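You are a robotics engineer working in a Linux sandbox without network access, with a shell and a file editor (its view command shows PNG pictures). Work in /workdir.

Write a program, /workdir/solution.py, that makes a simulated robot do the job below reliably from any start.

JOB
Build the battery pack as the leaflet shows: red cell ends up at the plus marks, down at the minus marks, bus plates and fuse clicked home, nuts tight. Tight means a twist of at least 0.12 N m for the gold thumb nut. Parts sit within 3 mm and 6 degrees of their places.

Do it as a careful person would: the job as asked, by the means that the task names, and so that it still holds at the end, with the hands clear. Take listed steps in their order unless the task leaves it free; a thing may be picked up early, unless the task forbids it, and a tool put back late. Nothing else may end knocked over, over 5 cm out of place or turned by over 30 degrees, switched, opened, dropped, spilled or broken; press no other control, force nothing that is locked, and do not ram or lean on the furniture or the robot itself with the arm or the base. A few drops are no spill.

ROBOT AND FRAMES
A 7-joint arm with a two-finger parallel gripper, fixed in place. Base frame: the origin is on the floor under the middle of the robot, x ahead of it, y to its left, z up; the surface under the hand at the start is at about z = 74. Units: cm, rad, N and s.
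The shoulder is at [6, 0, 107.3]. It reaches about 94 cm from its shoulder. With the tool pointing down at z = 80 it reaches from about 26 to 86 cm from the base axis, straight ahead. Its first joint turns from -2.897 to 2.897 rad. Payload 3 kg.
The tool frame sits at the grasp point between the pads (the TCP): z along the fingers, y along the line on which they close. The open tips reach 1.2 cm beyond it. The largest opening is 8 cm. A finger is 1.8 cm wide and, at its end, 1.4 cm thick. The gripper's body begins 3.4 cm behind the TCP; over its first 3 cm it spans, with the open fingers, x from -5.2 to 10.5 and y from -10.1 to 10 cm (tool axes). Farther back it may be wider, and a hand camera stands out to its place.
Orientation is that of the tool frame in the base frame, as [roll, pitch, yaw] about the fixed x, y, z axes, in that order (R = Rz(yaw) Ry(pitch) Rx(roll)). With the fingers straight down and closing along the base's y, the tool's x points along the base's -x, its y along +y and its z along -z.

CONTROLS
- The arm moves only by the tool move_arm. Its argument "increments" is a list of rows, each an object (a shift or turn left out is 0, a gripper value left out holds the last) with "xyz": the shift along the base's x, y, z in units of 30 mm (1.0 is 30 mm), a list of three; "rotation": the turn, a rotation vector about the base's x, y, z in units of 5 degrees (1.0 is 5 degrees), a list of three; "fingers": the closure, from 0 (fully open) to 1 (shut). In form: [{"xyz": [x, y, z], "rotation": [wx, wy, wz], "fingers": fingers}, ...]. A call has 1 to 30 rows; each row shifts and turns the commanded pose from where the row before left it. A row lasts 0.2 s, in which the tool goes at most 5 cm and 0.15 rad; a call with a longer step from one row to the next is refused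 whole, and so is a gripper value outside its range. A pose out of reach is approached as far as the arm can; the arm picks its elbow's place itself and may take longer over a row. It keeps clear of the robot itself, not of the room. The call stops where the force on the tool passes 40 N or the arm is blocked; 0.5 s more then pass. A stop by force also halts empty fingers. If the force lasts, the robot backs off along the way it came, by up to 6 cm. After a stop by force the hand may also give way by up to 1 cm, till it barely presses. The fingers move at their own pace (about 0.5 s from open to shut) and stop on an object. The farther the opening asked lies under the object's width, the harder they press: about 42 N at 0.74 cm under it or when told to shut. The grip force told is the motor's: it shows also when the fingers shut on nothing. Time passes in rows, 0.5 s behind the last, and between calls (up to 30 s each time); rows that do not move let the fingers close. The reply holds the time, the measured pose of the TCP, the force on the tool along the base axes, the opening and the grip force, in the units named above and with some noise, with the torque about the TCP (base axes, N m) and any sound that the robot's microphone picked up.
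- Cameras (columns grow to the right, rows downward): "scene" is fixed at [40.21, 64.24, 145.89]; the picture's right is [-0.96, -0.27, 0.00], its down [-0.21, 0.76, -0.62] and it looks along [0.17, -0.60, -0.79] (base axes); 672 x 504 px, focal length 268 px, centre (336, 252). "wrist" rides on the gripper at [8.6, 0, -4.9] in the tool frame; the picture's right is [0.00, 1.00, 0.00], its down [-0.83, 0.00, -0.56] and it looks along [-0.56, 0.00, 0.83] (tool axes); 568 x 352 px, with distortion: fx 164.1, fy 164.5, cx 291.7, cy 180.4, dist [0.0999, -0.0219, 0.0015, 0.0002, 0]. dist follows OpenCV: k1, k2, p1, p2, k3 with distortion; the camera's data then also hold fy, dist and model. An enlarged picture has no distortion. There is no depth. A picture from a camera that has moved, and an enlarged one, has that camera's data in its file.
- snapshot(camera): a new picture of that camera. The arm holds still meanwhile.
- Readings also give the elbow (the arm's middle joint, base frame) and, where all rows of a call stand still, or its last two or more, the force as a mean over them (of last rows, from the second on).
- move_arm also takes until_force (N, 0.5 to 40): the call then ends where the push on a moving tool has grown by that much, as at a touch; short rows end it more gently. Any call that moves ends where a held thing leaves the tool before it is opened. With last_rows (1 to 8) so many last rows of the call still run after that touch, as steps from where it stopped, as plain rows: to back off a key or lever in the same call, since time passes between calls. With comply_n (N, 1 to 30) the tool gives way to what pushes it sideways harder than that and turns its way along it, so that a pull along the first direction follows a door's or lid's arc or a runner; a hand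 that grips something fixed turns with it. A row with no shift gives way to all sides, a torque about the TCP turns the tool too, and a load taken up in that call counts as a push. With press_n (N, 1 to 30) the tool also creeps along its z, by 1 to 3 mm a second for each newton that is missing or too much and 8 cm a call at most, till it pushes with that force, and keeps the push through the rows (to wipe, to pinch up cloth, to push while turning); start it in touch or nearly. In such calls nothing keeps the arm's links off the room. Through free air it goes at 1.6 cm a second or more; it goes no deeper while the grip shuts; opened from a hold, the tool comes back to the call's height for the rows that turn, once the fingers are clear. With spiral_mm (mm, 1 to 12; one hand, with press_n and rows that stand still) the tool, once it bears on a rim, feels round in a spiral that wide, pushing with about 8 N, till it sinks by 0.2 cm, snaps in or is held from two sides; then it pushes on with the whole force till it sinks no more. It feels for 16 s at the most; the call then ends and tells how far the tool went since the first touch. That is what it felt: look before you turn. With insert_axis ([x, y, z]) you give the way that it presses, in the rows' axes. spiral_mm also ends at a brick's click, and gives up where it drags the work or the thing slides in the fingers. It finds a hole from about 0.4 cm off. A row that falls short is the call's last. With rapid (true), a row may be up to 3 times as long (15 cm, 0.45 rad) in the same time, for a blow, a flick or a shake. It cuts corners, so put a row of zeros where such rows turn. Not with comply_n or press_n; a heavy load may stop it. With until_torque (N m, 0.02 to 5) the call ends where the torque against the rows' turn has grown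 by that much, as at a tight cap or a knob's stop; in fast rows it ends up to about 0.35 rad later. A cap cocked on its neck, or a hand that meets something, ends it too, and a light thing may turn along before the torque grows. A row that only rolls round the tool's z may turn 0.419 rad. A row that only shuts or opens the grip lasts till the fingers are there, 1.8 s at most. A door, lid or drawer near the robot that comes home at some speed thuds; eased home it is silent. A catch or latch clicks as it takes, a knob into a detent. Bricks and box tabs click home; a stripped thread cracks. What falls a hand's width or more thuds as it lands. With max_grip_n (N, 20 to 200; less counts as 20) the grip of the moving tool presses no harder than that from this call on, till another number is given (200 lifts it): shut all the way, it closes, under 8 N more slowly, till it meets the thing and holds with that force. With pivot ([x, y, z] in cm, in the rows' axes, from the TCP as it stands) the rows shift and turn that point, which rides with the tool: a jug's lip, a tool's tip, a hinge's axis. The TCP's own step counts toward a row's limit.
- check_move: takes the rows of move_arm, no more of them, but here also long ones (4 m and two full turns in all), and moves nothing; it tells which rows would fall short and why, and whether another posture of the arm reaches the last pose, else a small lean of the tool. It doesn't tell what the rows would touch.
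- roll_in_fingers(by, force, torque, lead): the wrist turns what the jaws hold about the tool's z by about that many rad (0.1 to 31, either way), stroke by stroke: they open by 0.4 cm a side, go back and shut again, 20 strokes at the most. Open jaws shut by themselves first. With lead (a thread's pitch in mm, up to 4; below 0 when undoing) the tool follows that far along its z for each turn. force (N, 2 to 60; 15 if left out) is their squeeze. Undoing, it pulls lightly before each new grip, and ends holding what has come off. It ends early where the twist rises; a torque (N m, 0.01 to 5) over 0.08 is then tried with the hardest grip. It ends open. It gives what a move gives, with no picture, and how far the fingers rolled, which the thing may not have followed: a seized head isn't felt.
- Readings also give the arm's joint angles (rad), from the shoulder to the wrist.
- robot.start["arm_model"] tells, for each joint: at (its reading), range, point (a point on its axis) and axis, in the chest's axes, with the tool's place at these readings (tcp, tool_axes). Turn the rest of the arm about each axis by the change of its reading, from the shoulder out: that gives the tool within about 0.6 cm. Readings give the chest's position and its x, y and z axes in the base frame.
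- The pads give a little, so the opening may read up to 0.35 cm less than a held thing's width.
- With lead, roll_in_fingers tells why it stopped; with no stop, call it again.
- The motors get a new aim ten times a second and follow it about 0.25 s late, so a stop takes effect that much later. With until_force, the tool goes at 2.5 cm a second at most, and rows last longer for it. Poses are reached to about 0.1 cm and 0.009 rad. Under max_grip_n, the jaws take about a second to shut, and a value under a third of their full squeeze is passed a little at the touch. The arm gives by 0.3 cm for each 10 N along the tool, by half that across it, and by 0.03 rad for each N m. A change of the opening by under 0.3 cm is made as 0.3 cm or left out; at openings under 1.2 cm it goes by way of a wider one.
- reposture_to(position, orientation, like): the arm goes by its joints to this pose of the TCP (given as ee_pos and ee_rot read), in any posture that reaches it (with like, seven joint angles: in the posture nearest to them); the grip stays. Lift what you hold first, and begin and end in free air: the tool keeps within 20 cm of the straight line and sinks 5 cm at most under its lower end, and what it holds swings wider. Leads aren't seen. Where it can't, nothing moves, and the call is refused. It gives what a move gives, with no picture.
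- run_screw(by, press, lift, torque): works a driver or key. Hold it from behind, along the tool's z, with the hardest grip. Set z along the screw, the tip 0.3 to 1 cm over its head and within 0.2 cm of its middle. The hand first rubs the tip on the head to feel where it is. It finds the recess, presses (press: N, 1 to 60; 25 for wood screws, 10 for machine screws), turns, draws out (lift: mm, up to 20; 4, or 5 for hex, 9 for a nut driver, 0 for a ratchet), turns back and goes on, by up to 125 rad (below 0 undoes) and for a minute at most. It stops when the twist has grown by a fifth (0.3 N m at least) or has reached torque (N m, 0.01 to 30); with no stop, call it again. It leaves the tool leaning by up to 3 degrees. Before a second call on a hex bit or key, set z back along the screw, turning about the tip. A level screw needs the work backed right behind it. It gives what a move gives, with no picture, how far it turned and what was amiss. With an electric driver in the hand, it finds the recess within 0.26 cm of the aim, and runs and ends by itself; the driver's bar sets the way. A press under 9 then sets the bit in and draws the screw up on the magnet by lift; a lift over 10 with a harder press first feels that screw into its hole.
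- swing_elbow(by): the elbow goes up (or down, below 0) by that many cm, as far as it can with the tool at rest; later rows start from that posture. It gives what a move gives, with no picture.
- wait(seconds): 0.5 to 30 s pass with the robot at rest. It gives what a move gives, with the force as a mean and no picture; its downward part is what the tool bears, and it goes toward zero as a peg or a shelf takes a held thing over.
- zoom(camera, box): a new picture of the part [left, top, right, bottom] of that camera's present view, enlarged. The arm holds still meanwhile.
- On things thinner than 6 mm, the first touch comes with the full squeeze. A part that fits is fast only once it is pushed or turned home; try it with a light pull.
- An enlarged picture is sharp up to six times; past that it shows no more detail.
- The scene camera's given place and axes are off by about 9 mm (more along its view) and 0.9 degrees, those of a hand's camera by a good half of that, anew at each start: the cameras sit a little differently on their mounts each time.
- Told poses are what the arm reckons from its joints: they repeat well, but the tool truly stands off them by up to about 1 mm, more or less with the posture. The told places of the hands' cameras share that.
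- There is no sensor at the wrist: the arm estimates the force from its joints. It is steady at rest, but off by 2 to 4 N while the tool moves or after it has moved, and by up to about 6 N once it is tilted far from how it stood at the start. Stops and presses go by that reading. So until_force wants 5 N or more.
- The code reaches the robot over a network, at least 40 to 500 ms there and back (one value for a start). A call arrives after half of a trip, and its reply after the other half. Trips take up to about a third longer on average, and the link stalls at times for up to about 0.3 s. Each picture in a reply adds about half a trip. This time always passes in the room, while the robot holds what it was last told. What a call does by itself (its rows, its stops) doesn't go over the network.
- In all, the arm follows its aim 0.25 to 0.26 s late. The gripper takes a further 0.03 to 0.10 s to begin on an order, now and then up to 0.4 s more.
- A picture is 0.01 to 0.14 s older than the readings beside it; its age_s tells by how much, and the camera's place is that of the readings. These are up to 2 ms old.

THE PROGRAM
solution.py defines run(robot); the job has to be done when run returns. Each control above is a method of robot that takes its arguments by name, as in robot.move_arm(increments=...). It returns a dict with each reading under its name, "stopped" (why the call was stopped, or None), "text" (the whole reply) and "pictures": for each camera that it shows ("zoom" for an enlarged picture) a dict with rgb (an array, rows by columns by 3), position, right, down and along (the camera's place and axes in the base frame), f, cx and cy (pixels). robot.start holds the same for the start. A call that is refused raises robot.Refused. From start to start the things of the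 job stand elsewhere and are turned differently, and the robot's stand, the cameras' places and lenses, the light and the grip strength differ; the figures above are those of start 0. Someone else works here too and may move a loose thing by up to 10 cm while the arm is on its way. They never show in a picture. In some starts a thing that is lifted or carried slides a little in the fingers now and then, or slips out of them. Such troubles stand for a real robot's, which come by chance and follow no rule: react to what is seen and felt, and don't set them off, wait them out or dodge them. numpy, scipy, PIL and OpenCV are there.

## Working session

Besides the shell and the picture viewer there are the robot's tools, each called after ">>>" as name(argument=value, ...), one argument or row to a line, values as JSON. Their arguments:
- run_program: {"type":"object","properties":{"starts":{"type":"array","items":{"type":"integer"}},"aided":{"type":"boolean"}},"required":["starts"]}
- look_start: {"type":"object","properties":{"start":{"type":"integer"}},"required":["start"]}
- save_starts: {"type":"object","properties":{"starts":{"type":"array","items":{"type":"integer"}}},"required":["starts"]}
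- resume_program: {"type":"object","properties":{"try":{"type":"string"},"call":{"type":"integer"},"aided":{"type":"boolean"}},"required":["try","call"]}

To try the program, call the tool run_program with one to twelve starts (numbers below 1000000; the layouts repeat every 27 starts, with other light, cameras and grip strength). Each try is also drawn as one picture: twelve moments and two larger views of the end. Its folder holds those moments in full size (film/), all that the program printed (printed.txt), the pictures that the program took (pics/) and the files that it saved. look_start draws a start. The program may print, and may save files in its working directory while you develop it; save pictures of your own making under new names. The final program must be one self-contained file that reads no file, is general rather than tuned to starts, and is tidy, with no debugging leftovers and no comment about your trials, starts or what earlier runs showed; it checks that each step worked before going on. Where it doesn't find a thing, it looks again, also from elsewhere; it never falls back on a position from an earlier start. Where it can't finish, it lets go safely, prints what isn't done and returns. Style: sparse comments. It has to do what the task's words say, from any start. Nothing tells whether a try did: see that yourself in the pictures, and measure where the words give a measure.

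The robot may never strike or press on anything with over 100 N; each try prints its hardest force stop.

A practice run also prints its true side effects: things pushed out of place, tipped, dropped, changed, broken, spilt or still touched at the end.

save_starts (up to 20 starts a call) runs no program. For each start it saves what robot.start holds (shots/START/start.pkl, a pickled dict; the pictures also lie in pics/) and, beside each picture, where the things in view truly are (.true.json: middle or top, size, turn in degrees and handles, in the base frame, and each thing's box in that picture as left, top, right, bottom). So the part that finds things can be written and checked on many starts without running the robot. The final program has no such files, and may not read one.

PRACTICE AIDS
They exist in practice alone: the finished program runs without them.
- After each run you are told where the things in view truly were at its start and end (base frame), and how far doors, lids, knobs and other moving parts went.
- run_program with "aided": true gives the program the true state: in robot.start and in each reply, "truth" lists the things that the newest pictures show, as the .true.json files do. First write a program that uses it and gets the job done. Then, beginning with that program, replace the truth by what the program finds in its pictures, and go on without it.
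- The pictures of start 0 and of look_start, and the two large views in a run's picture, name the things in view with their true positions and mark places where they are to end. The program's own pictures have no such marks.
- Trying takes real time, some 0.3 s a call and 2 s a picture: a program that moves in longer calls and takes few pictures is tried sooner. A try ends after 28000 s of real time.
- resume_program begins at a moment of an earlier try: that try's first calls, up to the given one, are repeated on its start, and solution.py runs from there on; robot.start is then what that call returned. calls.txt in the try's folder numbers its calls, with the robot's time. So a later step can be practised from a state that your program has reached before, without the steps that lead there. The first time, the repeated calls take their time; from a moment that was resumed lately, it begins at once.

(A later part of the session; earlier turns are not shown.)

```bash
cd /workdir; cat src/c_vision.py
```

```text
# ---------------------------------------------------------------- vision

# What the colour of a pixel (column) says for a probe of a model (row).
EVIDENCE = np.full((AROUND + 1, KNOWN + 1), -0.5)
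EVIDENCE[:, WOOD] = -1.5
np.fill_diagonal(EVIDENCE, 1.0)
EVIDENCE[[GREY, BLACK], DIM] = EVIDENCE[[ORANGE, GOLD], PALE] = 0.8
EVIDENCE[GREY, [GREEN, RED]] = 0.0
EVIDENCE[AROUND] = -0.2
EVIDENCE[AROUND, WOOD] = 0.4
EVIDENCE[:, KNOWN] = 0.0

RANDOM = np.random.default_rng(0)


def chroma(rgb):
    log = np.log(cv2.GaussianBlur(rgb.astype(np.float32), (0, 0), 0.8) + 8)
    return np.dstack([log[..., 0] - log[..., 1], log[..., 1] - log[..., 2], log.max(2)])


def wood_colour(rgb):
    c = chroma(rgb).reshape(-1, 3)
    warm = (c[:, 0] > 0.03) & (c[:, 0] < 0.35) & (c[:, 1] > 0.17) & (c[:, 1] < 0.65) & (c[:, 2] > 4.6)
    return np.median(c[warm], axis=0) if warm.mean() > 0.1 else None


def classify(rgb, wood):
    a, b, light = np.moveaxis(chroma(rgb) - wood, 2, 0)
    woody = (abs(a) < 0.1) & (abs(b) < 0.12)
    if woody.mean() > 0.1:
        light = light - np.median(light[woody])
    rules = [(b < -0.55, BLUE), ((a < -0.33) & (b > -0.3), GREEN), ((a > 0.25) & (b < 0.1), RED),
             (light < -1.05, BLACK), ((a < -0.15) & (b > -0.02) & (b < 0.25), GREEN),
             ((a > 0.14 + 0.13 * b) & (b >= 0.1), ORANGE), (b > 0.52, GOLD), ((b > 0.14) | (a > 0.13) & (b > 0), PALE),
             ((b < -0.13) & (light < -0.6), DIM), (rgb[..., 1] > 246, KNOWN), (b < -0.13, GREY)]
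    return np.select(*zip(*rules), WOOD).astype(np.uint8)


class View:
    """An undistorted picture; mount is the camera's true pose in its told one."""

    def __init__(self, picture, wood, mount):
        rgb = picture["rgb"]
        axes = np.array([picture[k] for k in ("right", "down", "along")], float).T
        self.told = pose(picture["position"], Rotation.from_matrix(axes).as_rotvec())
        self.f, self.centre = picture["f"], np.array([picture["cx"], picture["cy"]])
        self.size = np.array(rgb.shape[1::-1])
        self.image = cv2.GaussianBlur(np.sqrt(rgb.astype(np.float32) + 4) * 16, (0, 0), 0.8)
        self.remount(mount)
        self.wood = wood_colour(rgb)
        self.label = classify(rgb, wood)
        # Seen from straight above, level faces glare and lose their colour.
        u, v = np.meshgrid(*((np.arange(n) - c) / self.f for n, c in zip(self.size, self.centre)))
        rays = np.dstack([u, v, np.ones_like(u)])
        glare = rays @ -self.T[2, :3] > np.cos(0.2) * norm(rays, axis=2)
        self.label[glare & np.isin(self.label, (WOOD, GREY, DIM))] = KNOWN

    def remount(self, mount):
        self.T = self.told @ mount
        self.eye = self.T[:3, 3]

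    def project(self, points):
        q = (points - self.eye) @ self.T[:3, :3]
        return q[..., :2] / np.maximum(q[..., 2:], 0.1) * self.f + self.centre

    def within(self, uv, border=0):
        return ((uv >= border) & (uv < self.size - 1 - border)).all(-1)

    def colours(self, points):
        uv = self.project(points)
        inside = self.within(uv)
        u, v = np.moveaxis(np.where(inside[..., None], uv + 0.5, 0).astype(int), -1, 0)
        return np.where(inside, self.label[v, u], KNOWN)

    def scale(self, point):
        return self.f / max((point - self.eye) @ self.T[:3, 2], 1.0)

    def explain(self, thing, colours=None, margin=0.15):
        """Takes a thing's pixels (of the given colours, else all) out of further searches."""
        mask = np.zeros_like(self.label)
        for solid in thing.shape.solids:
            corners = place(thing.T, solid.corners)
            if ((corners - self.eye) @ self.T[:3, 2]).min() > 1:
                cv2.fillConvexPoly(mask, cv2.convexHull(self.project(corners).astype(np.int32)), 1)
        size = 2 * int(min(margin * self.scale(thing.middle), 8) + 1) + 1
        mask = cv2.dilate(mask, np.ones((size, size), np.uint8)) > 0
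        self.label[mask if colours is None else mask & np.isin(self.label, [PALE, GREY, DIM, BLACK, *colours])] = KNOWN

    def edge_samples(self, thing, others):
        """The thing's edge samples that this view can see, in the thing's frame."""
        E = thing.shape.outline(place(inv(thing.T), self.eye))
        E = E[self.within(self.project(place(thing.T, E[:, :3])), 4)]
        points = place(thing.T, E[:, :3])
        return E[~hidden(points, self.eye, [thing], -0.045) & ~hidden(points, self.eye, others, 0.03)]

    def normals(self, T, E):
        uv = self.project(place(T, E[:, :3]))
        along = self.project(place(T, E[:, :3] + 0.01 * E[:, 3:])) - uv
        along /= norm(along, axis=1, keepdims=True) + 1e-12
        return uv, along, np.c_[along[:, 1], -along[:, 0]]

    def match(self, T, E, reach):
        """The picture's edge next to each sample: place, normal, offset, and whether found."""
        uv, along, normal = self.normals(T, E)
        if not len(E):
            return uv, normal, np.zeros(0), np.zeros(0, bool)
        k = np.arange(-reach - 1, reach + 1.01, 0.5)
        profile = 0
        for side in (-1.5, 0, 1.5):
            at = (uv[:, None] + k[:, None] * normal[:, None] + side * along[:, None]).astype(np.float32)
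            profile = profile + cv2.remap(self.image, at[..., 0], at[..., 1], cv2.INTER_LINEAR,
                                          borderMode=cv2.BORDER_REPLICATE) / 3
        slope = norm(profile[:, 2:] - profile[:, :-2], axis=2)
        before, here, after, k = slope[:, :-2], slope[:, 1:-1], slope[:, 2:], k[2:-2]
        merit = np.minimum(here, 25) * (here >= after) * (here > before) * np.exp(-(k / reach) ** 2)
        i = np.arange(len(E)), merit.argmax(1)
        offset = k[i[1]] + 0.25 * (before[i] - after[i]) / np.minimum(before[i] - 2 * here[i] + after[i], -1e-6)
        found = (merit[i] > 0) & (here[i] > 3.5)
        return uv + offset[:, None] * normal, normal, offset, found


def joined(things, T):
    """One shape, in the frame T, for upright things that move together."""
    solids, edges, rods = [], [], []
    for thing in things:
        local = inv(T) @ thing.T
        solids += [Solid(place(local, s.corners)) for s in thing.shape.solids]
        edges += [np.c_[place(local, E[:, :3]), E[:, 3:] @ local[:3, :3].T] for E in thing.shape.edges]
        for x, y, r, z0, z1, n in thing.shape.rods:
            a, b = place(local, [(x, y, z0), (x, y, z1)])
            rods.append((a[0], a[1], r, a[2], b[2], n))
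    return Shape("pack", solids, edges, [], rods)


def moved(T, frame, step):
    return frame @ pose(step[:3], step[3:]) @ inv(frame) @ T


def hunt(score, points, frame, spread, rounds=7, count=150):
    """The step, within the spread about the frame's axes, that gives the points their best score."""
    local = place(inv(frame), points)
    best, span = np.zeros((1, 6)), np.array(spread, float)
    for k in range(rounds):
        steps = best[RANDOM.integers(len(best), size=count)] + RANDOM.uniform(-1, 1, (count, 6)) * span * 0.55 ** k
        steps = np.vstack([best, np.clip(steps, -1.3 * span, 1.3 * span)])
        turns = Rotation.from_rotvec(steps[:, 3:]).as_matrix()
        values = score(place(frame, local @ turns.transpose(0, 2, 1) + steps[:, None, :3]), steps)
        best = steps[np.argsort(-values)[:6]]
    return best[0]


def probes_of(thing):
    """Points of a thing with their colours, and a ring of bench around it."""
    points = np.vstack([place(thing.T, p) for _, p in thing.shape.probes])
    colours = np.concatenate([np.full(len(p), colour) for colour, p in thing.shape.probes])
    corners = thing.corners
    foot = corners[:, 2].min()
    if thing.shape is CELL:
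        shown = points[:, 2] > foot + 1.7 if standing(thing) else colours != GREY
        points, colours = points[shown], colours[shown]
    padded = (corners[:, None, :2] + ring(0, 0, 0.4, 8)).reshape(-1, 2)
    rim = level(padded[ConvexHull(padded).vertices], foot)
    rim = np.vstack([rim, rim[:1]])
    run = np.r_[0, np.cumsum(norm(np.diff(rim, axis=0), axis=1))]
    mounted = thing.shape in (HOLDER, FUSE) and standing(thing)
    at = np.linspace(0, run[-1], 0 if mounted else 24, endpoint=False)
    rim = np.column_stack([np.interp(at, run, c) for c in rim.T])
    return np.vstack([points, rim]), np.r_[colours, np.full(len(at), AROUND)]


def colour_search(thing, views, spread):
    points, colours = probes_of(thing)
    frame = pose(thing.middle)
    step = hunt(lambda P, _: sum(EVIDENCE[colours, v.colours(P)].sum(1) for v in views), points, frame, spread)
    return Thing(thing.shape, moved(thing.T, frame, step))


def colour_merit(thing, views):
    """The evidence for a thing at its pose; 0 where the colours speak against it."""
    points, colours = probes_of(thing)
    says = np.array([EVIDENCE[colours, v.colours(points)] for v in views])
    body = says[:, colours != AROUND]
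    hits, fresh = (body > 0).sum(), (body != 0).sum()
    if hits < 0.4 * body.shape[1] or hits < 0.5 * fresh or (body < -1).sum() > 0.25 * fresh:
        return 0.0
    for colour in {RED, ORANGE, BLACK} & set(colours):
        part = says[:, colours == colour]
        if (part > 0).sum() < 0.25 * (part != 0).sum():
            return 0.0
    rim = says[:, colours == AROUND]
    if thing.shape is not CELL and (rim < 0).sum() > 3 * (rim > 0).sum() + 0.3 * rim.size:
        return 0.0
    return max(says.sum() / np.sqrt(fresh * body.shape[1]), 0.0)


def hidden(points, eye, things, margin):
    result = np.zeros(len(points), bool)
    for thing in things:
        back = inv(thing.T)
        local, local_eye = place(back, points), place(back, eye)
        for solid in thing.shape.solids:
            result |= solid.hides(local, local_eye, margin)
    return result


def colours_agree(thing, view, others):
    """Whether each of a thing's colours shows wherever the other things leave it in view."""
    for colour, points in thing.shape.probes:
        points = place(thing.T, points)
        says = EVIDENCE[colour, view.colours(points[~hidden(points, view.eye, others, 0.05)])]
        if (says != 0).sum() > 2 and (says > 0).sum() < 0.35 * (says != 0).sum():
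            return False
    return True


def refine(thing, views, spread, others=(), frame=None, reaches=(6, 4, 3, 2)):
    """Fits a thing's edges to the views. Returns it and the share of its edges that agree."""
    frame = pose(thing.middle) if frame is None else frame
    spread = np.array(spread, float)
    free = spread > 0
    step = np.zeros(6)
    samples = [v.edge_samples(thing, others) for v in views]
    count = sum(map(len, samples))
    if count < 15:
        return thing, 0.0

    def misfit(x):
        step[free] = x
        T = moved(thing.T, frame, step)
        rows = [((v.project(place(T, E[:, :3])) - uv) * normal).sum(1)[found]
                for v, E, (uv, normal, _, found) in zip(views, samples, matches)]
        return np.concatenate(rows + [0.3 * x / spread[free]] * max(1, count // 40))

    for reach in reaches:
        T = moved(thing.T, frame, step)
        matches = [v.match(T, E, reach) for v, E in zip(views, samples)]
        step[free] = least_squares(misfit, step[free], loss="cauchy", f_scale=0.25 * reach, max_nfev=12).x
    T = moved(thing.T, frame, step)
    matches = [v.match(T, E, 3) for v, E in zip(views, samples)]
    if thing.shape.fold == 0:
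        T = T @ spin(z=-rotvec(inv(thing.T) @ T)[2])
    return Thing(thing.shape, T), sum((found & (abs(offset) < 1.6)).sum() for _, _, offset, found in matches) / count


def retried(fit, enough, frame, jitter, refit):
    """A fit (thing, support), bettered from guesses round it for as long as it is poor."""
    for _ in range(8):
        if fit[1] < enough:
            guess = Thing(fit[0].shape, moved(fit[0].T, frame, RANDOM.uniform(-1, 1, 6) * jitter))
            fit = max(fit, refit(guess), key=support_of)
    return fit


def support_of(fit):
    return fit[1]


def floor_under(spot, things):
    """How much the base plate of the tray or the jig raises the bench at a spot."""
    for thing in things:
        if thing.shape in (TRAY, JIG) and (abs(place(inv(thing.T), spot))[:2] < thing.shape.corners.max(0)[:2]).all():
            return 0.4
    return 0.0


def candidates(shape, views, grid, most, known=(), shut=None):
    """Poses on the bench that the colours suggest for a shape, each with the views that show it."""
    spacing = norm(grid[0, 1] - grid[0, 0])
    found = []
    for rest in shape.rests + [shift(z=STAND_Z)] * (shape is FUSE):
        points, colours = probes_of(Thing(shape, rest))
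        points = points[colours == shape.colours[0]]
        upright = shape.fold == 0 and abs(rest[2, 2]) > 0.5
        votes = 0
        for z in np.percentile(points[:, 2], (15, 50, 85)):
            seen = np.array([v.colours(grid + z * UP) for v in views])
            hits = (EVIDENCE[shape.colours[0], seen] > 0).sum(0) - upright * (seen == WOOD).sum(0)
            votes = votes + np.maximum(hits, 0) / np.maximum((seen != KNOWN).sum(0), 1) / 3
        if shut is not None:
            votes[shut] = 0
        widths = 0.35 * np.ptp(points[:, :2], axis=0).min(), 1.5 * shape.radius
        votes = np.subtract(*(cv2.GaussianBlur(votes, (0, 0), w / spacing) for w in widths))
        for _ in range(most):
            peak = np.unravel_index(votes.argmax(), votes.shape)
            if votes[peak] < 0.1:
                break
            spot = grid[peak]
            votes[norm(grid - spot, axis=2) < (1.6 if upright else 0.8 * shape.radius + 0.4)] = 0
            near = [v for v in views if v.within(v.project(spot + 2 * UP), -0.5 * shape.radius * v.scale(spot))]
            turns = 1 if upright else 4 // (shape.fold if shape.fold and rest[2, 2] > 0.5 else 1)
            slack = 0.8 if upright else 0.4 + 0.35 * shape.radius
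            for k in range(turns if near else 0):
                start = Thing(shape, pose(spot + floor_under(spot, known) * UP, (0, 0, k * PI / 2)) @ rest)
                found.append((colour_search(start, near, (slack, slack, 0, 0, 0, 0 if upright else PI / 4)), near))
    return found


def fit_resting(thing, views, others):
    """Fits a thing as lying flat or, where several views clearly say so, as propped on something."""
    flat = refine(thing, views, resting_spread(thing), others)
    if len(views) < 2 or flat[1] > 0.93:
        return flat
    propped = max((refine(guess, views, resting_spread(thing, True), others, reaches=reaches)
                   for guess, reaches in ((flat[0], (6, 4, 3, 2)), (thing, (12, 9, 6, 4, 3, 2)))), key=support_of)
    return propped if propped[1] > flat[1] + 0.08 else flat


def clashes(thing, others):
    """Whether a thing would lie within another."""
    return any(norm(t.middle - thing.middle) < 1.2 and t.shape is thing.shape
               or any(s.contains(place(inv(t.T), thing.middle)) for s in t.shape.solids) for t in others)


def detect(counts, views, grids, known):
    """Up to the given number of each shape on the grids (points, mask), best first; their pixels are then explained."""
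    things, pool = [], []

    def lacking(shape):
        return counts[shape] - sum(t.shape is shape for t in things)

    # A poor fit is taken only when fresh searches have brought no good one.
    for least in (0.7, 0.7, 0.55, 0.4):
        for shape, (grid, shut) in product(filter(lacking, counts), grids):
            others = known + things
            for thing, near in candidates(shape, views, grid, 2 * lacking(shape) + 4, others, shut):
                if colour_merit(thing, near) > 0 and not clashes(thing, others):
                    pool.append((*fit_resting(thing, near, others), near))
        while True:
            pool = [(thing, support, near) for thing, support, near in pool
                    if lacking(thing.shape) and all(norm(t.middle - thing.middle) > 1.5 for t in things)]
            merits = [colour_merit(thing, near) * support ** 2 * (support > least) for thing, support, near in pool]
            if max(merits, default=0) < 0.04:
                break
            thing, _, near = pool.pop(int(np.argmax(merits)))
            things.append(thing)
            for v in near:
                v.explain(thing, thing.shape.colours)
    return things


def backdrop(views, grid, behind):
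    """Where on the grid, within the part behind the work, something large and pale (the leaflet) stands."""
    spacing = norm(grid[0, 1] - grid[0, 0])
    seen = np.array([v.colours(grid) for v in views])
    unseen = (seen == KNOWN).all(0)
    covered = cv2.medianBlur(np.uint8(behind & ~unseen & ~(seen == WOOD).any(0)), 7)
    disc = cv2.getStructuringElement(cv2.MORPH_ELLIPSE, (2 * int(1.7 / spacing) + 1,) * 2)
    count, labels = cv2.connectedComponents(cv2.morphologyEx(covered, cv2.MORPH_OPEN, disc))
    unseen[:, -3:] = True
    beyond = cv2.dilate(np.uint8(unseen), disc) > 0
    blobs = [labels == k for k in range(1, count)]
    return [b for b in blobs if (b & beyond).any() and (seen[:, b] == GREY).any(0).sum() * spacing ** 2 > 25]


def standing(thing):
    return abs(thing.T[2, 2]) > 0.8


def resting_spread(thing, propped=False):
    """How far a thing at rest may be off its assumed pose."""
    round_ = thing.shape.fold == 0 and standing(thing)
    return 1, 1, 0.15 * propped, 0.05 * propped, 0.05 * propped, 0 if round_ else 0.3


def bench_grid(frame, xs, ys, spacing):
    x, y = np.meshgrid(np.arange(*xs, spacing), np.arange(*ys, spacing))
    return place(frame, np.dstack([x, y, 0 * x]))


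def find_holder(view, bench):
    grid = bench_grid(shift(*view.eye[:2], bench), (-60, 60), (-60, 60), 0.5)
    rough = [thing for thing, _ in candidates(HOLDER, [view], grid, 6) if colour_merit(thing, [view]) > 0]
    fits = [refine(thing, [view], (1, 1, 1, 0, 0, 0.3)) for thing in rough]
    holder, support = max(fits, key=support_of, default=(None, 0))
    if support < 0.7:
        return None
    holder.T[2, 3] = bench
    return holder


def plus_columns(holder, views):
    """For each column of the holder, the share of its marks that shows red."""
    shares = []
    for x in COLUMNS:
        seen = []
        for v, y in product(views, (-2.69, 2.69)):
            if place(inv(holder.T), v.eye)[1] / y > 2:
                seen.append(v.colours(place(holder.T, np.insert(lattice(0.7, 0.7, 7, 7) + (x, 2.8), 1, y, axis=1))))
        shares.append(np.mean(np.array(seen) == RED) if seen else 0.0)
    return np.array(shares)


def calibrate(holder, views):
    """The camera's mount and the poses of holder and jig, from views all round them."""
    matched = []
    for v in views:
        rough = colour_search(holder, [v], (2, 2, 1, 0, 0, 0.15))
        fitted, support = refine(rough, [v], (1, 1, 1, 0.01, 0.01, 0.1), reaches=(9, 7, 5, 4, 3, 2))
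        if support > 0.45:
            E = v.edge_samples(fitted, [])
            matched.append((v, 0, E, v.match(fitted.T, E, 2)))
    views = [m[0] for m in matched]
    if len(views) < 3:
        return None

    def unpack(x):
        mount = pose(x[:3], x[3:6])
        for v in views:
            v.remount(mount)
        return [Thing(shape, holder.T @ pose((*p[:2], 0), (0, 0, p[2])))
                for shape, p in ((HOLDER, x[6:9]), (JIG, x[6:9] + x[9:]))], mount

    def misfit(x):
        things, _ = unpack(x)
        rows = [((v.project(place(things[k].T, E[:, :3])) - uv) * normal).sum(1)[found]
                for v, k, E, (uv, normal, _, found) in matched]
        return np.concatenate(rows + [x[9:], 50 * x[3:6]])

    x = np.zeros(12)
    for scale, reach in ((10, 4), (1, 4), (0.6, 3), (0.4, 2), (0.4, 2)):
        x = least_squares(misfit, x, loss="cauchy", f_scale=scale, x_scale="jac", max_nfev=25).x
        things, mount = unpack(x)
        matched = []
        for v, k in product(views, (0, 1)):
            E = v.edge_samples(things[k], things[:k])
            matched.append((v, k, E, v.match(things[k].T, E, reach)))
    if np.median(abs(misfit(x))) > 0.6:
        return None
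    return mount, *things
```

```bash
cd /workdir; cat src/d_plan.py src/e_arm.py
```

```text
# ---------------------------------------------------------------- the hand and its room

DOWN = spin(y=PI)
TIP = 1.22
SHOULDER = np.array([6.0, 0.0, 107.3])
CAMERA = np.array([[0, -0.8275, -0.5615, 8.6], [1, 0, 0, 0], [0, -0.5615, 0.8275, -4.9], [0, 0, 0, 1]])


def side_profile(xz, hy):
    return Solid([(x, s * hy, z) for x, z in xz for s in (-1, 1)])


def skin(solid, step):
    """Points all over a solid's surface."""
    points = []
    for a, b, c in solid.corners[ConvexHull(solid.corners).simplices]:
        n = int(2 * max(norm(b - a), norm(c - a), norm(c - b)) / step) + 2
        i, j = np.triu_indices(n)
        points.append(a + np.outer(i, b - a) / (n - 1) + np.outer(n - 1 - j, c - a) / (n - 1))
    points = np.vstack([solid.corners, *points])
    return points[np.unique((points / step).round(), axis=0, return_index=True)[1]]


FINGER = [Solid(np.vstack([level(rect(0, 0.7, 0.89, 0.7), TIP), level(rect(0, 0.77, 0.92, 0.77), -0.8)])),
          Solid(np.vstack([level(rect(0, 1.05, 0.92, 0.5), -0.8), level(rect(0, 2.1, 1.1, 0.7), -3.4)]))]
FINGER_SKIN = np.vstack([skin(FINGER[0], 0.25), skin(FINGER[1], 0.4)])
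BODY_SKIN = np.vstack([
    skin(prism(rect(0, 0, 2.3, 10.2), -10.5, -3.4), 0.8),
    skin(prism(rect(-3.7, 0, 1.5, 1.9), -10.5, -4.6), 0.6),
    skin(side_profile([(7, -5.2), (9.3, -4.5), (10.9, -6.2), (9.5, -9), (7, -8)], 1.8), 0.6),
    skin(side_profile([(7.5, -7), (9.5, -9), (4, -13.5), (2, -10.5)], 1.0), 0.8),
    skin(prism(ring(0, 0, 7), -32, -10.5), 2.0)])
FOREARM_SKIN = np.vstack([
    skin(Solid([(x, y, z) for x, z in ring(0, 0, 5.8) for y in (-6, 13)]), 1.5),
    skin(Solid(np.vstack([level(rect(0, 9, 5, 4), 0), level(ring(0, 0, 7), -24), level(ring(0, 0, 7), -38)])), 2.0)])


def fingers(T, opening):
    solids = [Solid((s.corners + (0, opening / 2, 0)) * (1, side, 1)) for s in FINGER for side in (-1, 1)]
    return Thing(Shape("fingers", solids, [], []), T)


def tool(xyz, yaw, lean=0.0):
    """Fingers down, closing square to yaw; a positive lean raises the camera's side."""
    return pose(xyz, (0, 0, yaw)) @ spin(y=lean) @ DOWN


def to_polar(T):
    """Radius, azimuth, height, wrist turn and tilt vector: a pose in terms that blend well."""
    x, y, z = T[:3, 3] - SHOULDER * (1, 1, 0)
    azimuth = np.arctan2(y, x)
    T = spin(z=-azimuth) @ T
    lean = unit(np.cross(-UP, T[:3, 2])) * np.arccos(np.clip(-T[2, 2], -1, 1))
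    turn = heading((pose(turn=-lean) @ T @ DOWN)[:2, 0])
    return np.array([np.hypot(x, y), azimuth, z, (turn + 0.75 * PI) % (2 * PI) - 0.75 * PI, *lean[:2]])


def from_polar(p):
    radius, azimuth, z, turn, *lean = p
    return shift(*SHOULDER[:2]) @ spin(z=azimuth) @ pose((radius, 0, z), (*lean, 0)) @ spin(z=turn) @ DOWN


def posture(T):
    """With the elbow up: the wrist's frame, its distance from the shoulder, its bend and its turn."""
    z = T[:3, 2]
    flange = T[:3, 3] - 20.7 * z - SHOULDER
    plain = offset = unit(np.cross(z, (-flange[1], flange[0], 0)))
    for _ in range(3):
        centre = flange - 8.8 * offset
        stretch = norm(centre)
        slope = np.arcsin(centre[2] / stretch) - np.arccos(min((stretch + 476 / stretch) / 78.6, 1)) - 0.21
        forearm = np.r_[unit(centre[:2]) * np.cos(slope), np.sin(slope)]
        offset = unit(forearm - (forearm @ z) * z) * np.sign(forearm @ plain)
    hinge = np.cross(offset, z)
    W = np.vstack([np.c_[np.cross(hinge, forearm), hinge, forearm, SHOULDER + centre], (0, 0, 0, 1)])
    turn = (np.arctan2(-hinge @ T[:3, 0], -offset @ T[:3, 0]) + 0.75 * PI) % (2 * PI) - 0.75 * PI
    return W, stretch, np.arctan2(forearm @ plain, forearm @ z), turn


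def strain(T):
    """The cost of a pose for the arm; infinite where it is out of reach."""
    _, stretch, bend, turn = posture(T)
    lean = np.arccos(np.clip(-T[2, 2], -1, 1))
    radius = norm((T[:3, 3] - SHOULDER)[:2])
    if not (24 < stretch < 71.6 and -1.9 < turn < 3.6 and bend > -0.7 and lean < 1.4 and radius > 28):
        return np.inf
    reach = 0.35 * max(stretch - 67, 0) + 10 * max(stretch - 70.5, 0)
    return reach + 0.12 * abs(turn - 0.5) + 1.5 * lean + 4 * max(0.35 - bend, 0)


def finger_skin(opening):
    return np.vstack([(FINGER_SKIN + (0, opening / 2, 0)) * (1, side, 1) for side in (-1, 1)])


def arm_skin(T):
    return np.vstack([place(T, BODY_SKIN), place(posture(T)[0], FOREARM_SKIN)])


class Room:
    """A height map of what stands on the bench."""
    CELL_SIZE, HALF = 0.125, 480
    MARGINS, COSTS = (0.12, 0.3, 0.6, 1.2), (2.5, 1.0, 0.3, 0.0)

    def __init__(self, centre, things):
        self.bench = centre[2]
        self.origin = centre[:2] - self.HALF * self.CELL_SIZE
        height = np.zeros((2 * self.HALF,) * 2, np.float32)
        for thing in things:
            for solid in thing.shape.solids:
                corners = place(thing.T, solid.corners)
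                lo, hi = self.index(corners[:, :2].min(0)), self.index(corners[:, :2].max(0)) + 1
                planes = solid.planes @ inv(thing.T)
                x, y = (self.origin[k] + np.arange(lo[k], hi[k]) * self.CELL_SIZE for k in (0, 1))
                top = np.full((len(x), len(y)), corners[:, 2].max())
                for a, b, c, d in planes[planes[:, 2] > 0.1]:
                    top = np.minimum(top, -(a * x[:, None] + b * y + d) / c)
                mask = np.zeros(top.shape, np.uint8)
                cv2.fillConvexPoly(mask, cv2.convexHull((self.index(corners[:, :2]) - lo)[:, ::-1].astype(np.int32)), 1)
                patch = height[lo[0]:hi[0], lo[1]:hi[1]]
                np.maximum(patch, top * mask, out=patch, casting="unsafe")
        self.maps = []
        for margin in self.MARGINS:
            size = 2 * round(margin / self.CELL_SIZE) + 1
            self.maps.append(cv2.dilate(height, cv2.getStructuringElement(cv2.MORPH_ELLIPSE, (size, size))))

    def index(self, xy):
        return np.clip(((xy - self.origin) / self.CELL_SIZE).round().astype(int), 0, 2 * self.HALF - 1)

    def grade(self, points):
        """How many of the margins the points keep."""
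        i, j = self.index(points[:, :2]).T
        for k, (margin, height) in enumerate(zip(self.MARGINS, self.maps)):
            if (points[:, 2] < height[i, j] + min(margin, 0.6) * 0.6).any():
                return k
        return len(self.MARGINS)

    def cost(self, T, width, opening):
        """The cost of the hand at a pose, its fingers going from one opening to another."""
        total = strain(T)
        if total == np.inf:
            return total
        tips = place(T, np.vstack([finger_skin(w) for w in {width, opening}]))
        grade = self.grade(tips)
        if grade == 0 or tips[:, 2].min() < self.bench:
            return np.inf
        body = arm_skin(T)
        body_grade = self.grade(body)
        if body_grade < 2 or body[:, 2].min() < self.bench + 0.45:
            return np.inf
        return total + self.COSTS[grade - 1] * 0.6 + self.COSTS[body_grade - 1] * 1.5

    def route(self, start, goal, opening, load):
        """Poses up, across and down that keep the hand and its load clear; None without a way."""
        a, b = to_polar(start), to_polar(goal)
        points = np.vstack([load, finger_skin(opening)])
        turn = norm((b - a)[3:]) + abs((b - a)[1])
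        count = int(apart(start, goal) + 10 * turn) + 2
        lowest = self.bench + (8.6 if apart(start, goal) > 3 or turn > 0.25 else 0)
        for z in max(a[2], b[2]) + np.array([0, 1, 2, 3, 4.5, 6, 8, 10, 12, 15, 18, 22, 28]):
            across = [from_polar(np.r_[p[:2], z, p[3:]]) for p in np.linspace(a, b, count)]
            swept = (np.vstack([place(T, points), arm_skin(T)]) for T in across)
            if all(P[:, 2].min() > lowest and self.grade(P) == len(self.MARGINS) for P in swept):
                return [start, *across, goal]
        return None


@dataclass(eq=False)
class Grasp:
    T: np.ndarray
    width: float
    span: float             # its width where the jaws meet it askew
    opening: float
    held: np.ndarray        # the thing in the tool's frame
    cost: float


def holds(thing):
    """Where a thing can be pinched: centre, yaw, width, height of the tips, cost."""
    T, shape = thing.T, thing.shape
    foot, top = thing.corners[:, 2].min(), thing.corners[:, 2].max()
    along, axis = heading(T[:2, 0]), heading(T[:2, 2])
    all_round = np.arange(0, PI, PI / 12)
    if shape is CELL and standing(thing):
        depths = (2.5, 0), (1.6, 0.6)
        return [(thing.middle, yaw, 2.08, top - depth, cost) for yaw in all_round for depth, cost in depths]
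    if shape is CELL:
        centres = [(place(T, (0, 0, s)), s) for s in (-2.6, -1.9, -1, 0, 1, 1.9, 2.6)]
        across = [(c, axis, 2.08, c[2] - 0.88 + up, 0.1 * abs(s) + 2 * up) for c, s in centres for up in (0, 0.4)]
        return across + [(thing.middle, axis + PI / 2, 7.0, foot + up, 4 + up) for up in (0.3, 0.7)]
    if shape is NUT and standing(thing):
        return [(thing.middle, yaw, 1.64, foot + up, up) for yaw in all_round for up in (0.15, 0.4)]
    if shape is NUT:
        across = [(place(T, (0, 0, z)), axis, 1.64, foot + 0.12, 0.5 * z) for z in (0.7, 1.3)]
        return across + [(thing.middle, axis + PI / 2, 1.2, foot + 0.12, ROUGH)]
    if shape is PLATE:
        flange = T[2, 3] + 0.9 * np.sin(tilt(T))
        return [(thing.middle, along + k * PI / 2, 1.48, flange + up, up) for k in (0, 1) for up in (0.36, 0.6)]
    if shape is FUSE and standing(thing):
        return [(thing.middle, along + PI / 2, 2.86, foot + 2.0, 0), (thing.middle, along, 0.86, foot + 2.0, 0.5)]
    if shape is FUSE:
        ways = [(1.35, axis, 2.86, 0), (1.7, axis, 2.86, 0.8), (0.4, axis + PI / 2, 3.3, 2 * ROUGH)]
        return [(place(T, (0, 0, z)), yaw, width, foot + up, cost + 4 * up)
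                for z, yaw, width, cost in ways for up in (0.08, 0.32)]
    up = (0.45 if shape is LID else 0.2) - 2.6 * abs(T[2, 1])
    across = [(place(T, (x, 0, 0.6)), along, 5.27, T[2, 3] + x * T[2, 0] + up, 0.4 * abs(x))
              for x in (0, -1.5, 1.5, -3, 3, -4.2, 4.2)]
    if shape is LID:
        return across + [(place(T, (0.1, 0, 2.5)), along + PI / 2, 5.8, T[2, 3] + 1.95, 1.5)]
    return across + [(thing.middle, along + PI / 2, 5.56, T[2, 3] + 1.3, 4)]


def squared(held, middle):
    """How a tilted thing will sit once the jaws have shut on it, and how far they turn it."""
    z = held[:3, 2]
    turn = np.cross(z, unit(z * ((0, 1, 0) if abs(z[1]) > 0.7 else (1, 0, 1))))
    return moved(held, pose(place(held, middle)), np.r_[0, 0, 0, turn]), norm(turn)


PLAYS = (1.3, 0), (0.7, 0.5), (0.35, 1.5)       # how much wider than a part the fingers open, and the cost
ROUGH = 9                                       # the cost of a grasp that will only do for moving a part aside


def grasps(thing, room):
    """The feasible grasps of a thing, best first."""
    leans = 0, -10, 10, -20, 20, -29, 30, 40, 47, 52
    # The jaws square up a flat-sided thing that they meet a little askew.
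    most = {CELL: 0, NUT: 0, PLATE: 0.5, FUSE: 0.5}.get(thing.shape, 0.25)
    skews = [skew for skew in (0, -0.25, 0.25, -0.5, 0.5) if abs(skew) <= most]
    found = []
    for (centre, yaw, width, tips, cost), side, lean in product(holds(thing), (0, PI), np.radians(leans)):
        z = tips + TIP * np.cos(lean) + 0.89 * abs(np.sin(lean))
        held, turn = squared(inv(tool((*centre[:2], z), yaw + side, lean)) @ thing.T, thing.shape.middle)
        for skew in skews:
            T = tool((*centre[:2], z), yaw + side + skew, lean)
            span = width * np.cos(skew) + 1.8 * abs(np.sin(skew)) + (width > 5) * abs(skew) + turn
            costs = [(room.cost(T, width, span + play) + extra, span + play) for play, extra in PLAYS]
            total, opening = min(costs)
            if total < np.inf:
                rough = skew != 0 if thing.shape is FUSE else lean > 0.6 and standing(thing) and thing.shape is not CELL
                total += cost + 8 * (abs(skew) + turn) + ROUGH * rough
                found.append(Grasp(T, width, span, min(opening, 8.0), held, total))
                if skew == 0:
                    break
    return sorted(found, key=lambda g: g.cost)


def turned(T, fold):
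    """The poses that look alike for a thing of this symmetry."""
    count = fold or 24
    return [T @ spin(z=2 * PI * k / count) for k in range(count)]


RELEASE = 0.7


def landings(grasp, goals, room):
    """For goals (pose, cost) of a held thing: cost, pose of the tool and goal, best first."""
    found, back = [], inv(grasp.held)
    for goal, cost in goals:
        T = goal @ back
        if T[2, 2] < -0.4 and abs(T[2, 1]) < 0.14:
            found.append((cost + room.cost(T, grasp.width, grasp.width + RELEASE), T, goal))
    return sorted((f for f in found if f[0] < np.inf), key=lambda f: f[0])


def plans(choices, goals, room):
    """Pairs of grasp and landing, best first."""
    found, best = [], np.inf
    for grasp in choices:
        if grasp.cost > best + 1 or len(found) > 15:
            break
        for cost, T, goal in landings(grasp, goals, room)[:2]:
            found.append((grasp.cost + cost, grasp, T, goal))
            best = min(best, grasp.cost + cost)
    return sorted(found, key=lambda f: f[0])


# ---------------------------------------------------------------- the arm

BENCH_Z = 74.0
HIGH = BENCH_Z + 34
PLAIN = -0.3, 0, 2.4, 0, 1.05, 0        # the joints after the first, with the elbow up and the fingers down


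class Setback(Exception):
    """A step went wrong; it may be tried again after a fresh look."""


class Arm:
    def __init__(self, robot):
        self.robot = robot
        self.state = robot.start
        self.clicks = 0

    @property
    def T(self):
        return pose(self.state["ee_pos"], Rotation.from_euler("xyz", self.state["ee_rot"]).as_rotvec())

    @property
    def opening(self):
        return self.state["gripper_width"]

    def ask(self, name, **arguments):
        try:
            return getattr(self.robot, name)(**arguments)
        except self.robot.Refused as refusal:
            raise Setback(refusal) from None

    def call(self, name, **arguments):
        self.state = self.ask(name, **arguments)
        heard = [row for row in self.state["text"].splitlines() if row.startswith("heard")]
        self.clicks += any(word in row for row in heard for word in ("snap", "click"))
        stopped = self.state["stopped"] or ""
        DEBUG(name, self.state, arguments)
        if "left the tool" in stopped:
            raise Setback("the part left the fingers")
        return stopped

    @staticmethod
    def rows(poses):
        return [{"xyz": ((B - A)[:3, 3] / 3).tolist(), "rotation": (np.degrees(rotvec(B @ inv(A))) / 5).tolist()}
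                for A, B in zip(poses, poses[1:])]

    @staticmethod
    def paced(poses, step, ease):
        """The way through the poses in steps of a row's length, eased in and out."""
        moves = [(B[:3, 3] - A[:3, 3], rotvec(B @ inv(A))) for A, B in zip(poses, poses[1:])]
        run = np.r_[0, np.cumsum([max(norm(d) / step, norm(r) / 0.125, 1e-6) for d, r in moves])]
        sizes = np.ones(int(np.ceil(run[-1])))
        if ease and run[-1] > 0.5:
            sizes = np.r_[0.3, 0.6, sizes[1:], 0.6, 0.3]
        result = [poses[0]]
        for s in np.cumsum(sizes) / sizes.sum() * run[-1]:
            k = min(np.searchsorted(run, s, "right"), len(moves)) - 1
            share = (s - run[k]) / (run[k + 1] - run[k])
            T = pose(turn=share * moves[k][1]) @ poses[k]
            T[:3, 3] = poses[k][:3, 3] + share * moves[k][0]
            result.append(T)
        return result

    def follow(self, legs, step=3.5, **options):
        """Moves along each leg in turn. Returns why it stopped, if it did."""
        rows = [row for leg in legs for row in self.rows(self.paced(leg, step, not options))]
        size = int(np.ceil(len(rows) / np.ceil(len(rows) / 30)))
        for k in range(0, len(rows), size):
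            stopped = self.call("move_arm", increments=rows[k:k + size], **options)
            if stopped:
                return stopped
        return ""

    def go(self, T, step=3.5):
        if self.follow([[self.T, T]], step):
            raise Setback("the arm was stopped")

    def travel(self, route, step=3.5):
        if self.follow([route[:2], route[1:-1], route[-2:]], step):
            raise Setback("the arm was stopped")
        if norm((self.T - route[-1])[:3, 3]) > 1.5 or norm(rotvec(self.T @ inv(route[-1]))) > 0.08:
            raise Setback("the arm fell short")

    def reaches(self, route):
        poses = route[:1] + route[1:-1][::len(route) // 14 + 1] + route[-2:]
        return "would fall short" not in self.ask("check_move", increments=self.rows(poses))

    def straighten(self):
        """Brings the arm back to its plain posture, high over the bench."""
        azimuth = to_polar(self.T)[1]
        T = from_polar((45, azimuth, HIGH, 0, 0, 0))
        with suppress(Setback):
            self.follow([[self.T, shift(z=max(HIGH - self.T[2, 3], 0.1)) @ self.T]])
            self.call("reposture_to", position=T[:3, 3].tolist(), like=[azimuth, *PLAIN],
                      orientation=Rotation.from_matrix(T[:3, :3]).as_euler("xyz").tolist())

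    @property
    def twisted(self):
        return abs(self.state["joint angles"][2]) > 0.7

    def settle(self, T, tolerance=0.04):
        for _ in range(6):
            now = self.T
            off, turn = (T - now)[:3, 3], rotvec(T @ inv(now))
            if norm(off[:2]) < tolerance and abs(off[2]) < 0.2 and norm(turn) < 0.15 * tolerance:
                return
            gain = 1.0 if norm(off) > 0.3 else 0.75
            aim = pose(turn=gain * turn) @ now
            aim[:3, 3] = now[:3, 3] + gain * off
            self.go(aim, 1.5)

    def rise(self, distance, step=2.0):
        self.go(shift(z=distance) @ self.T, step)

    def lower(self, z, force=8, step=0.4):
        """Goes straight down to a height or till it touches; tells whether it touched."""
        now = self.T
        return bool(self.follow([[now, shift(z=z - now[2, 3]) @ now]], step, until_force=force))

    def descend(self, z):
        """Goes down to a height and tells whether it got there. The felt force can mislead, so it tries twice."""
        return any(not self.lower(z) or self.T[2, 3] < z + 0.35 for _ in range(2))

    def feel(self, force, reach):
        """Presses down and feels round for a hole."""
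        self.call("move_arm", increments=[{}] * 3, press_n=force, spiral_mm=reach, insert_axis=[0, 0, -1])

    def grip(self, opening):
        self.call("move_arm", increments=[{"fingers": float(np.clip(1 - opening / 8, 0, 1))}])

    def picture(self, box):
        return self.ask("zoom", camera="wrist", box=[int(b) for b in box])["pictures"]["zoom"]
```

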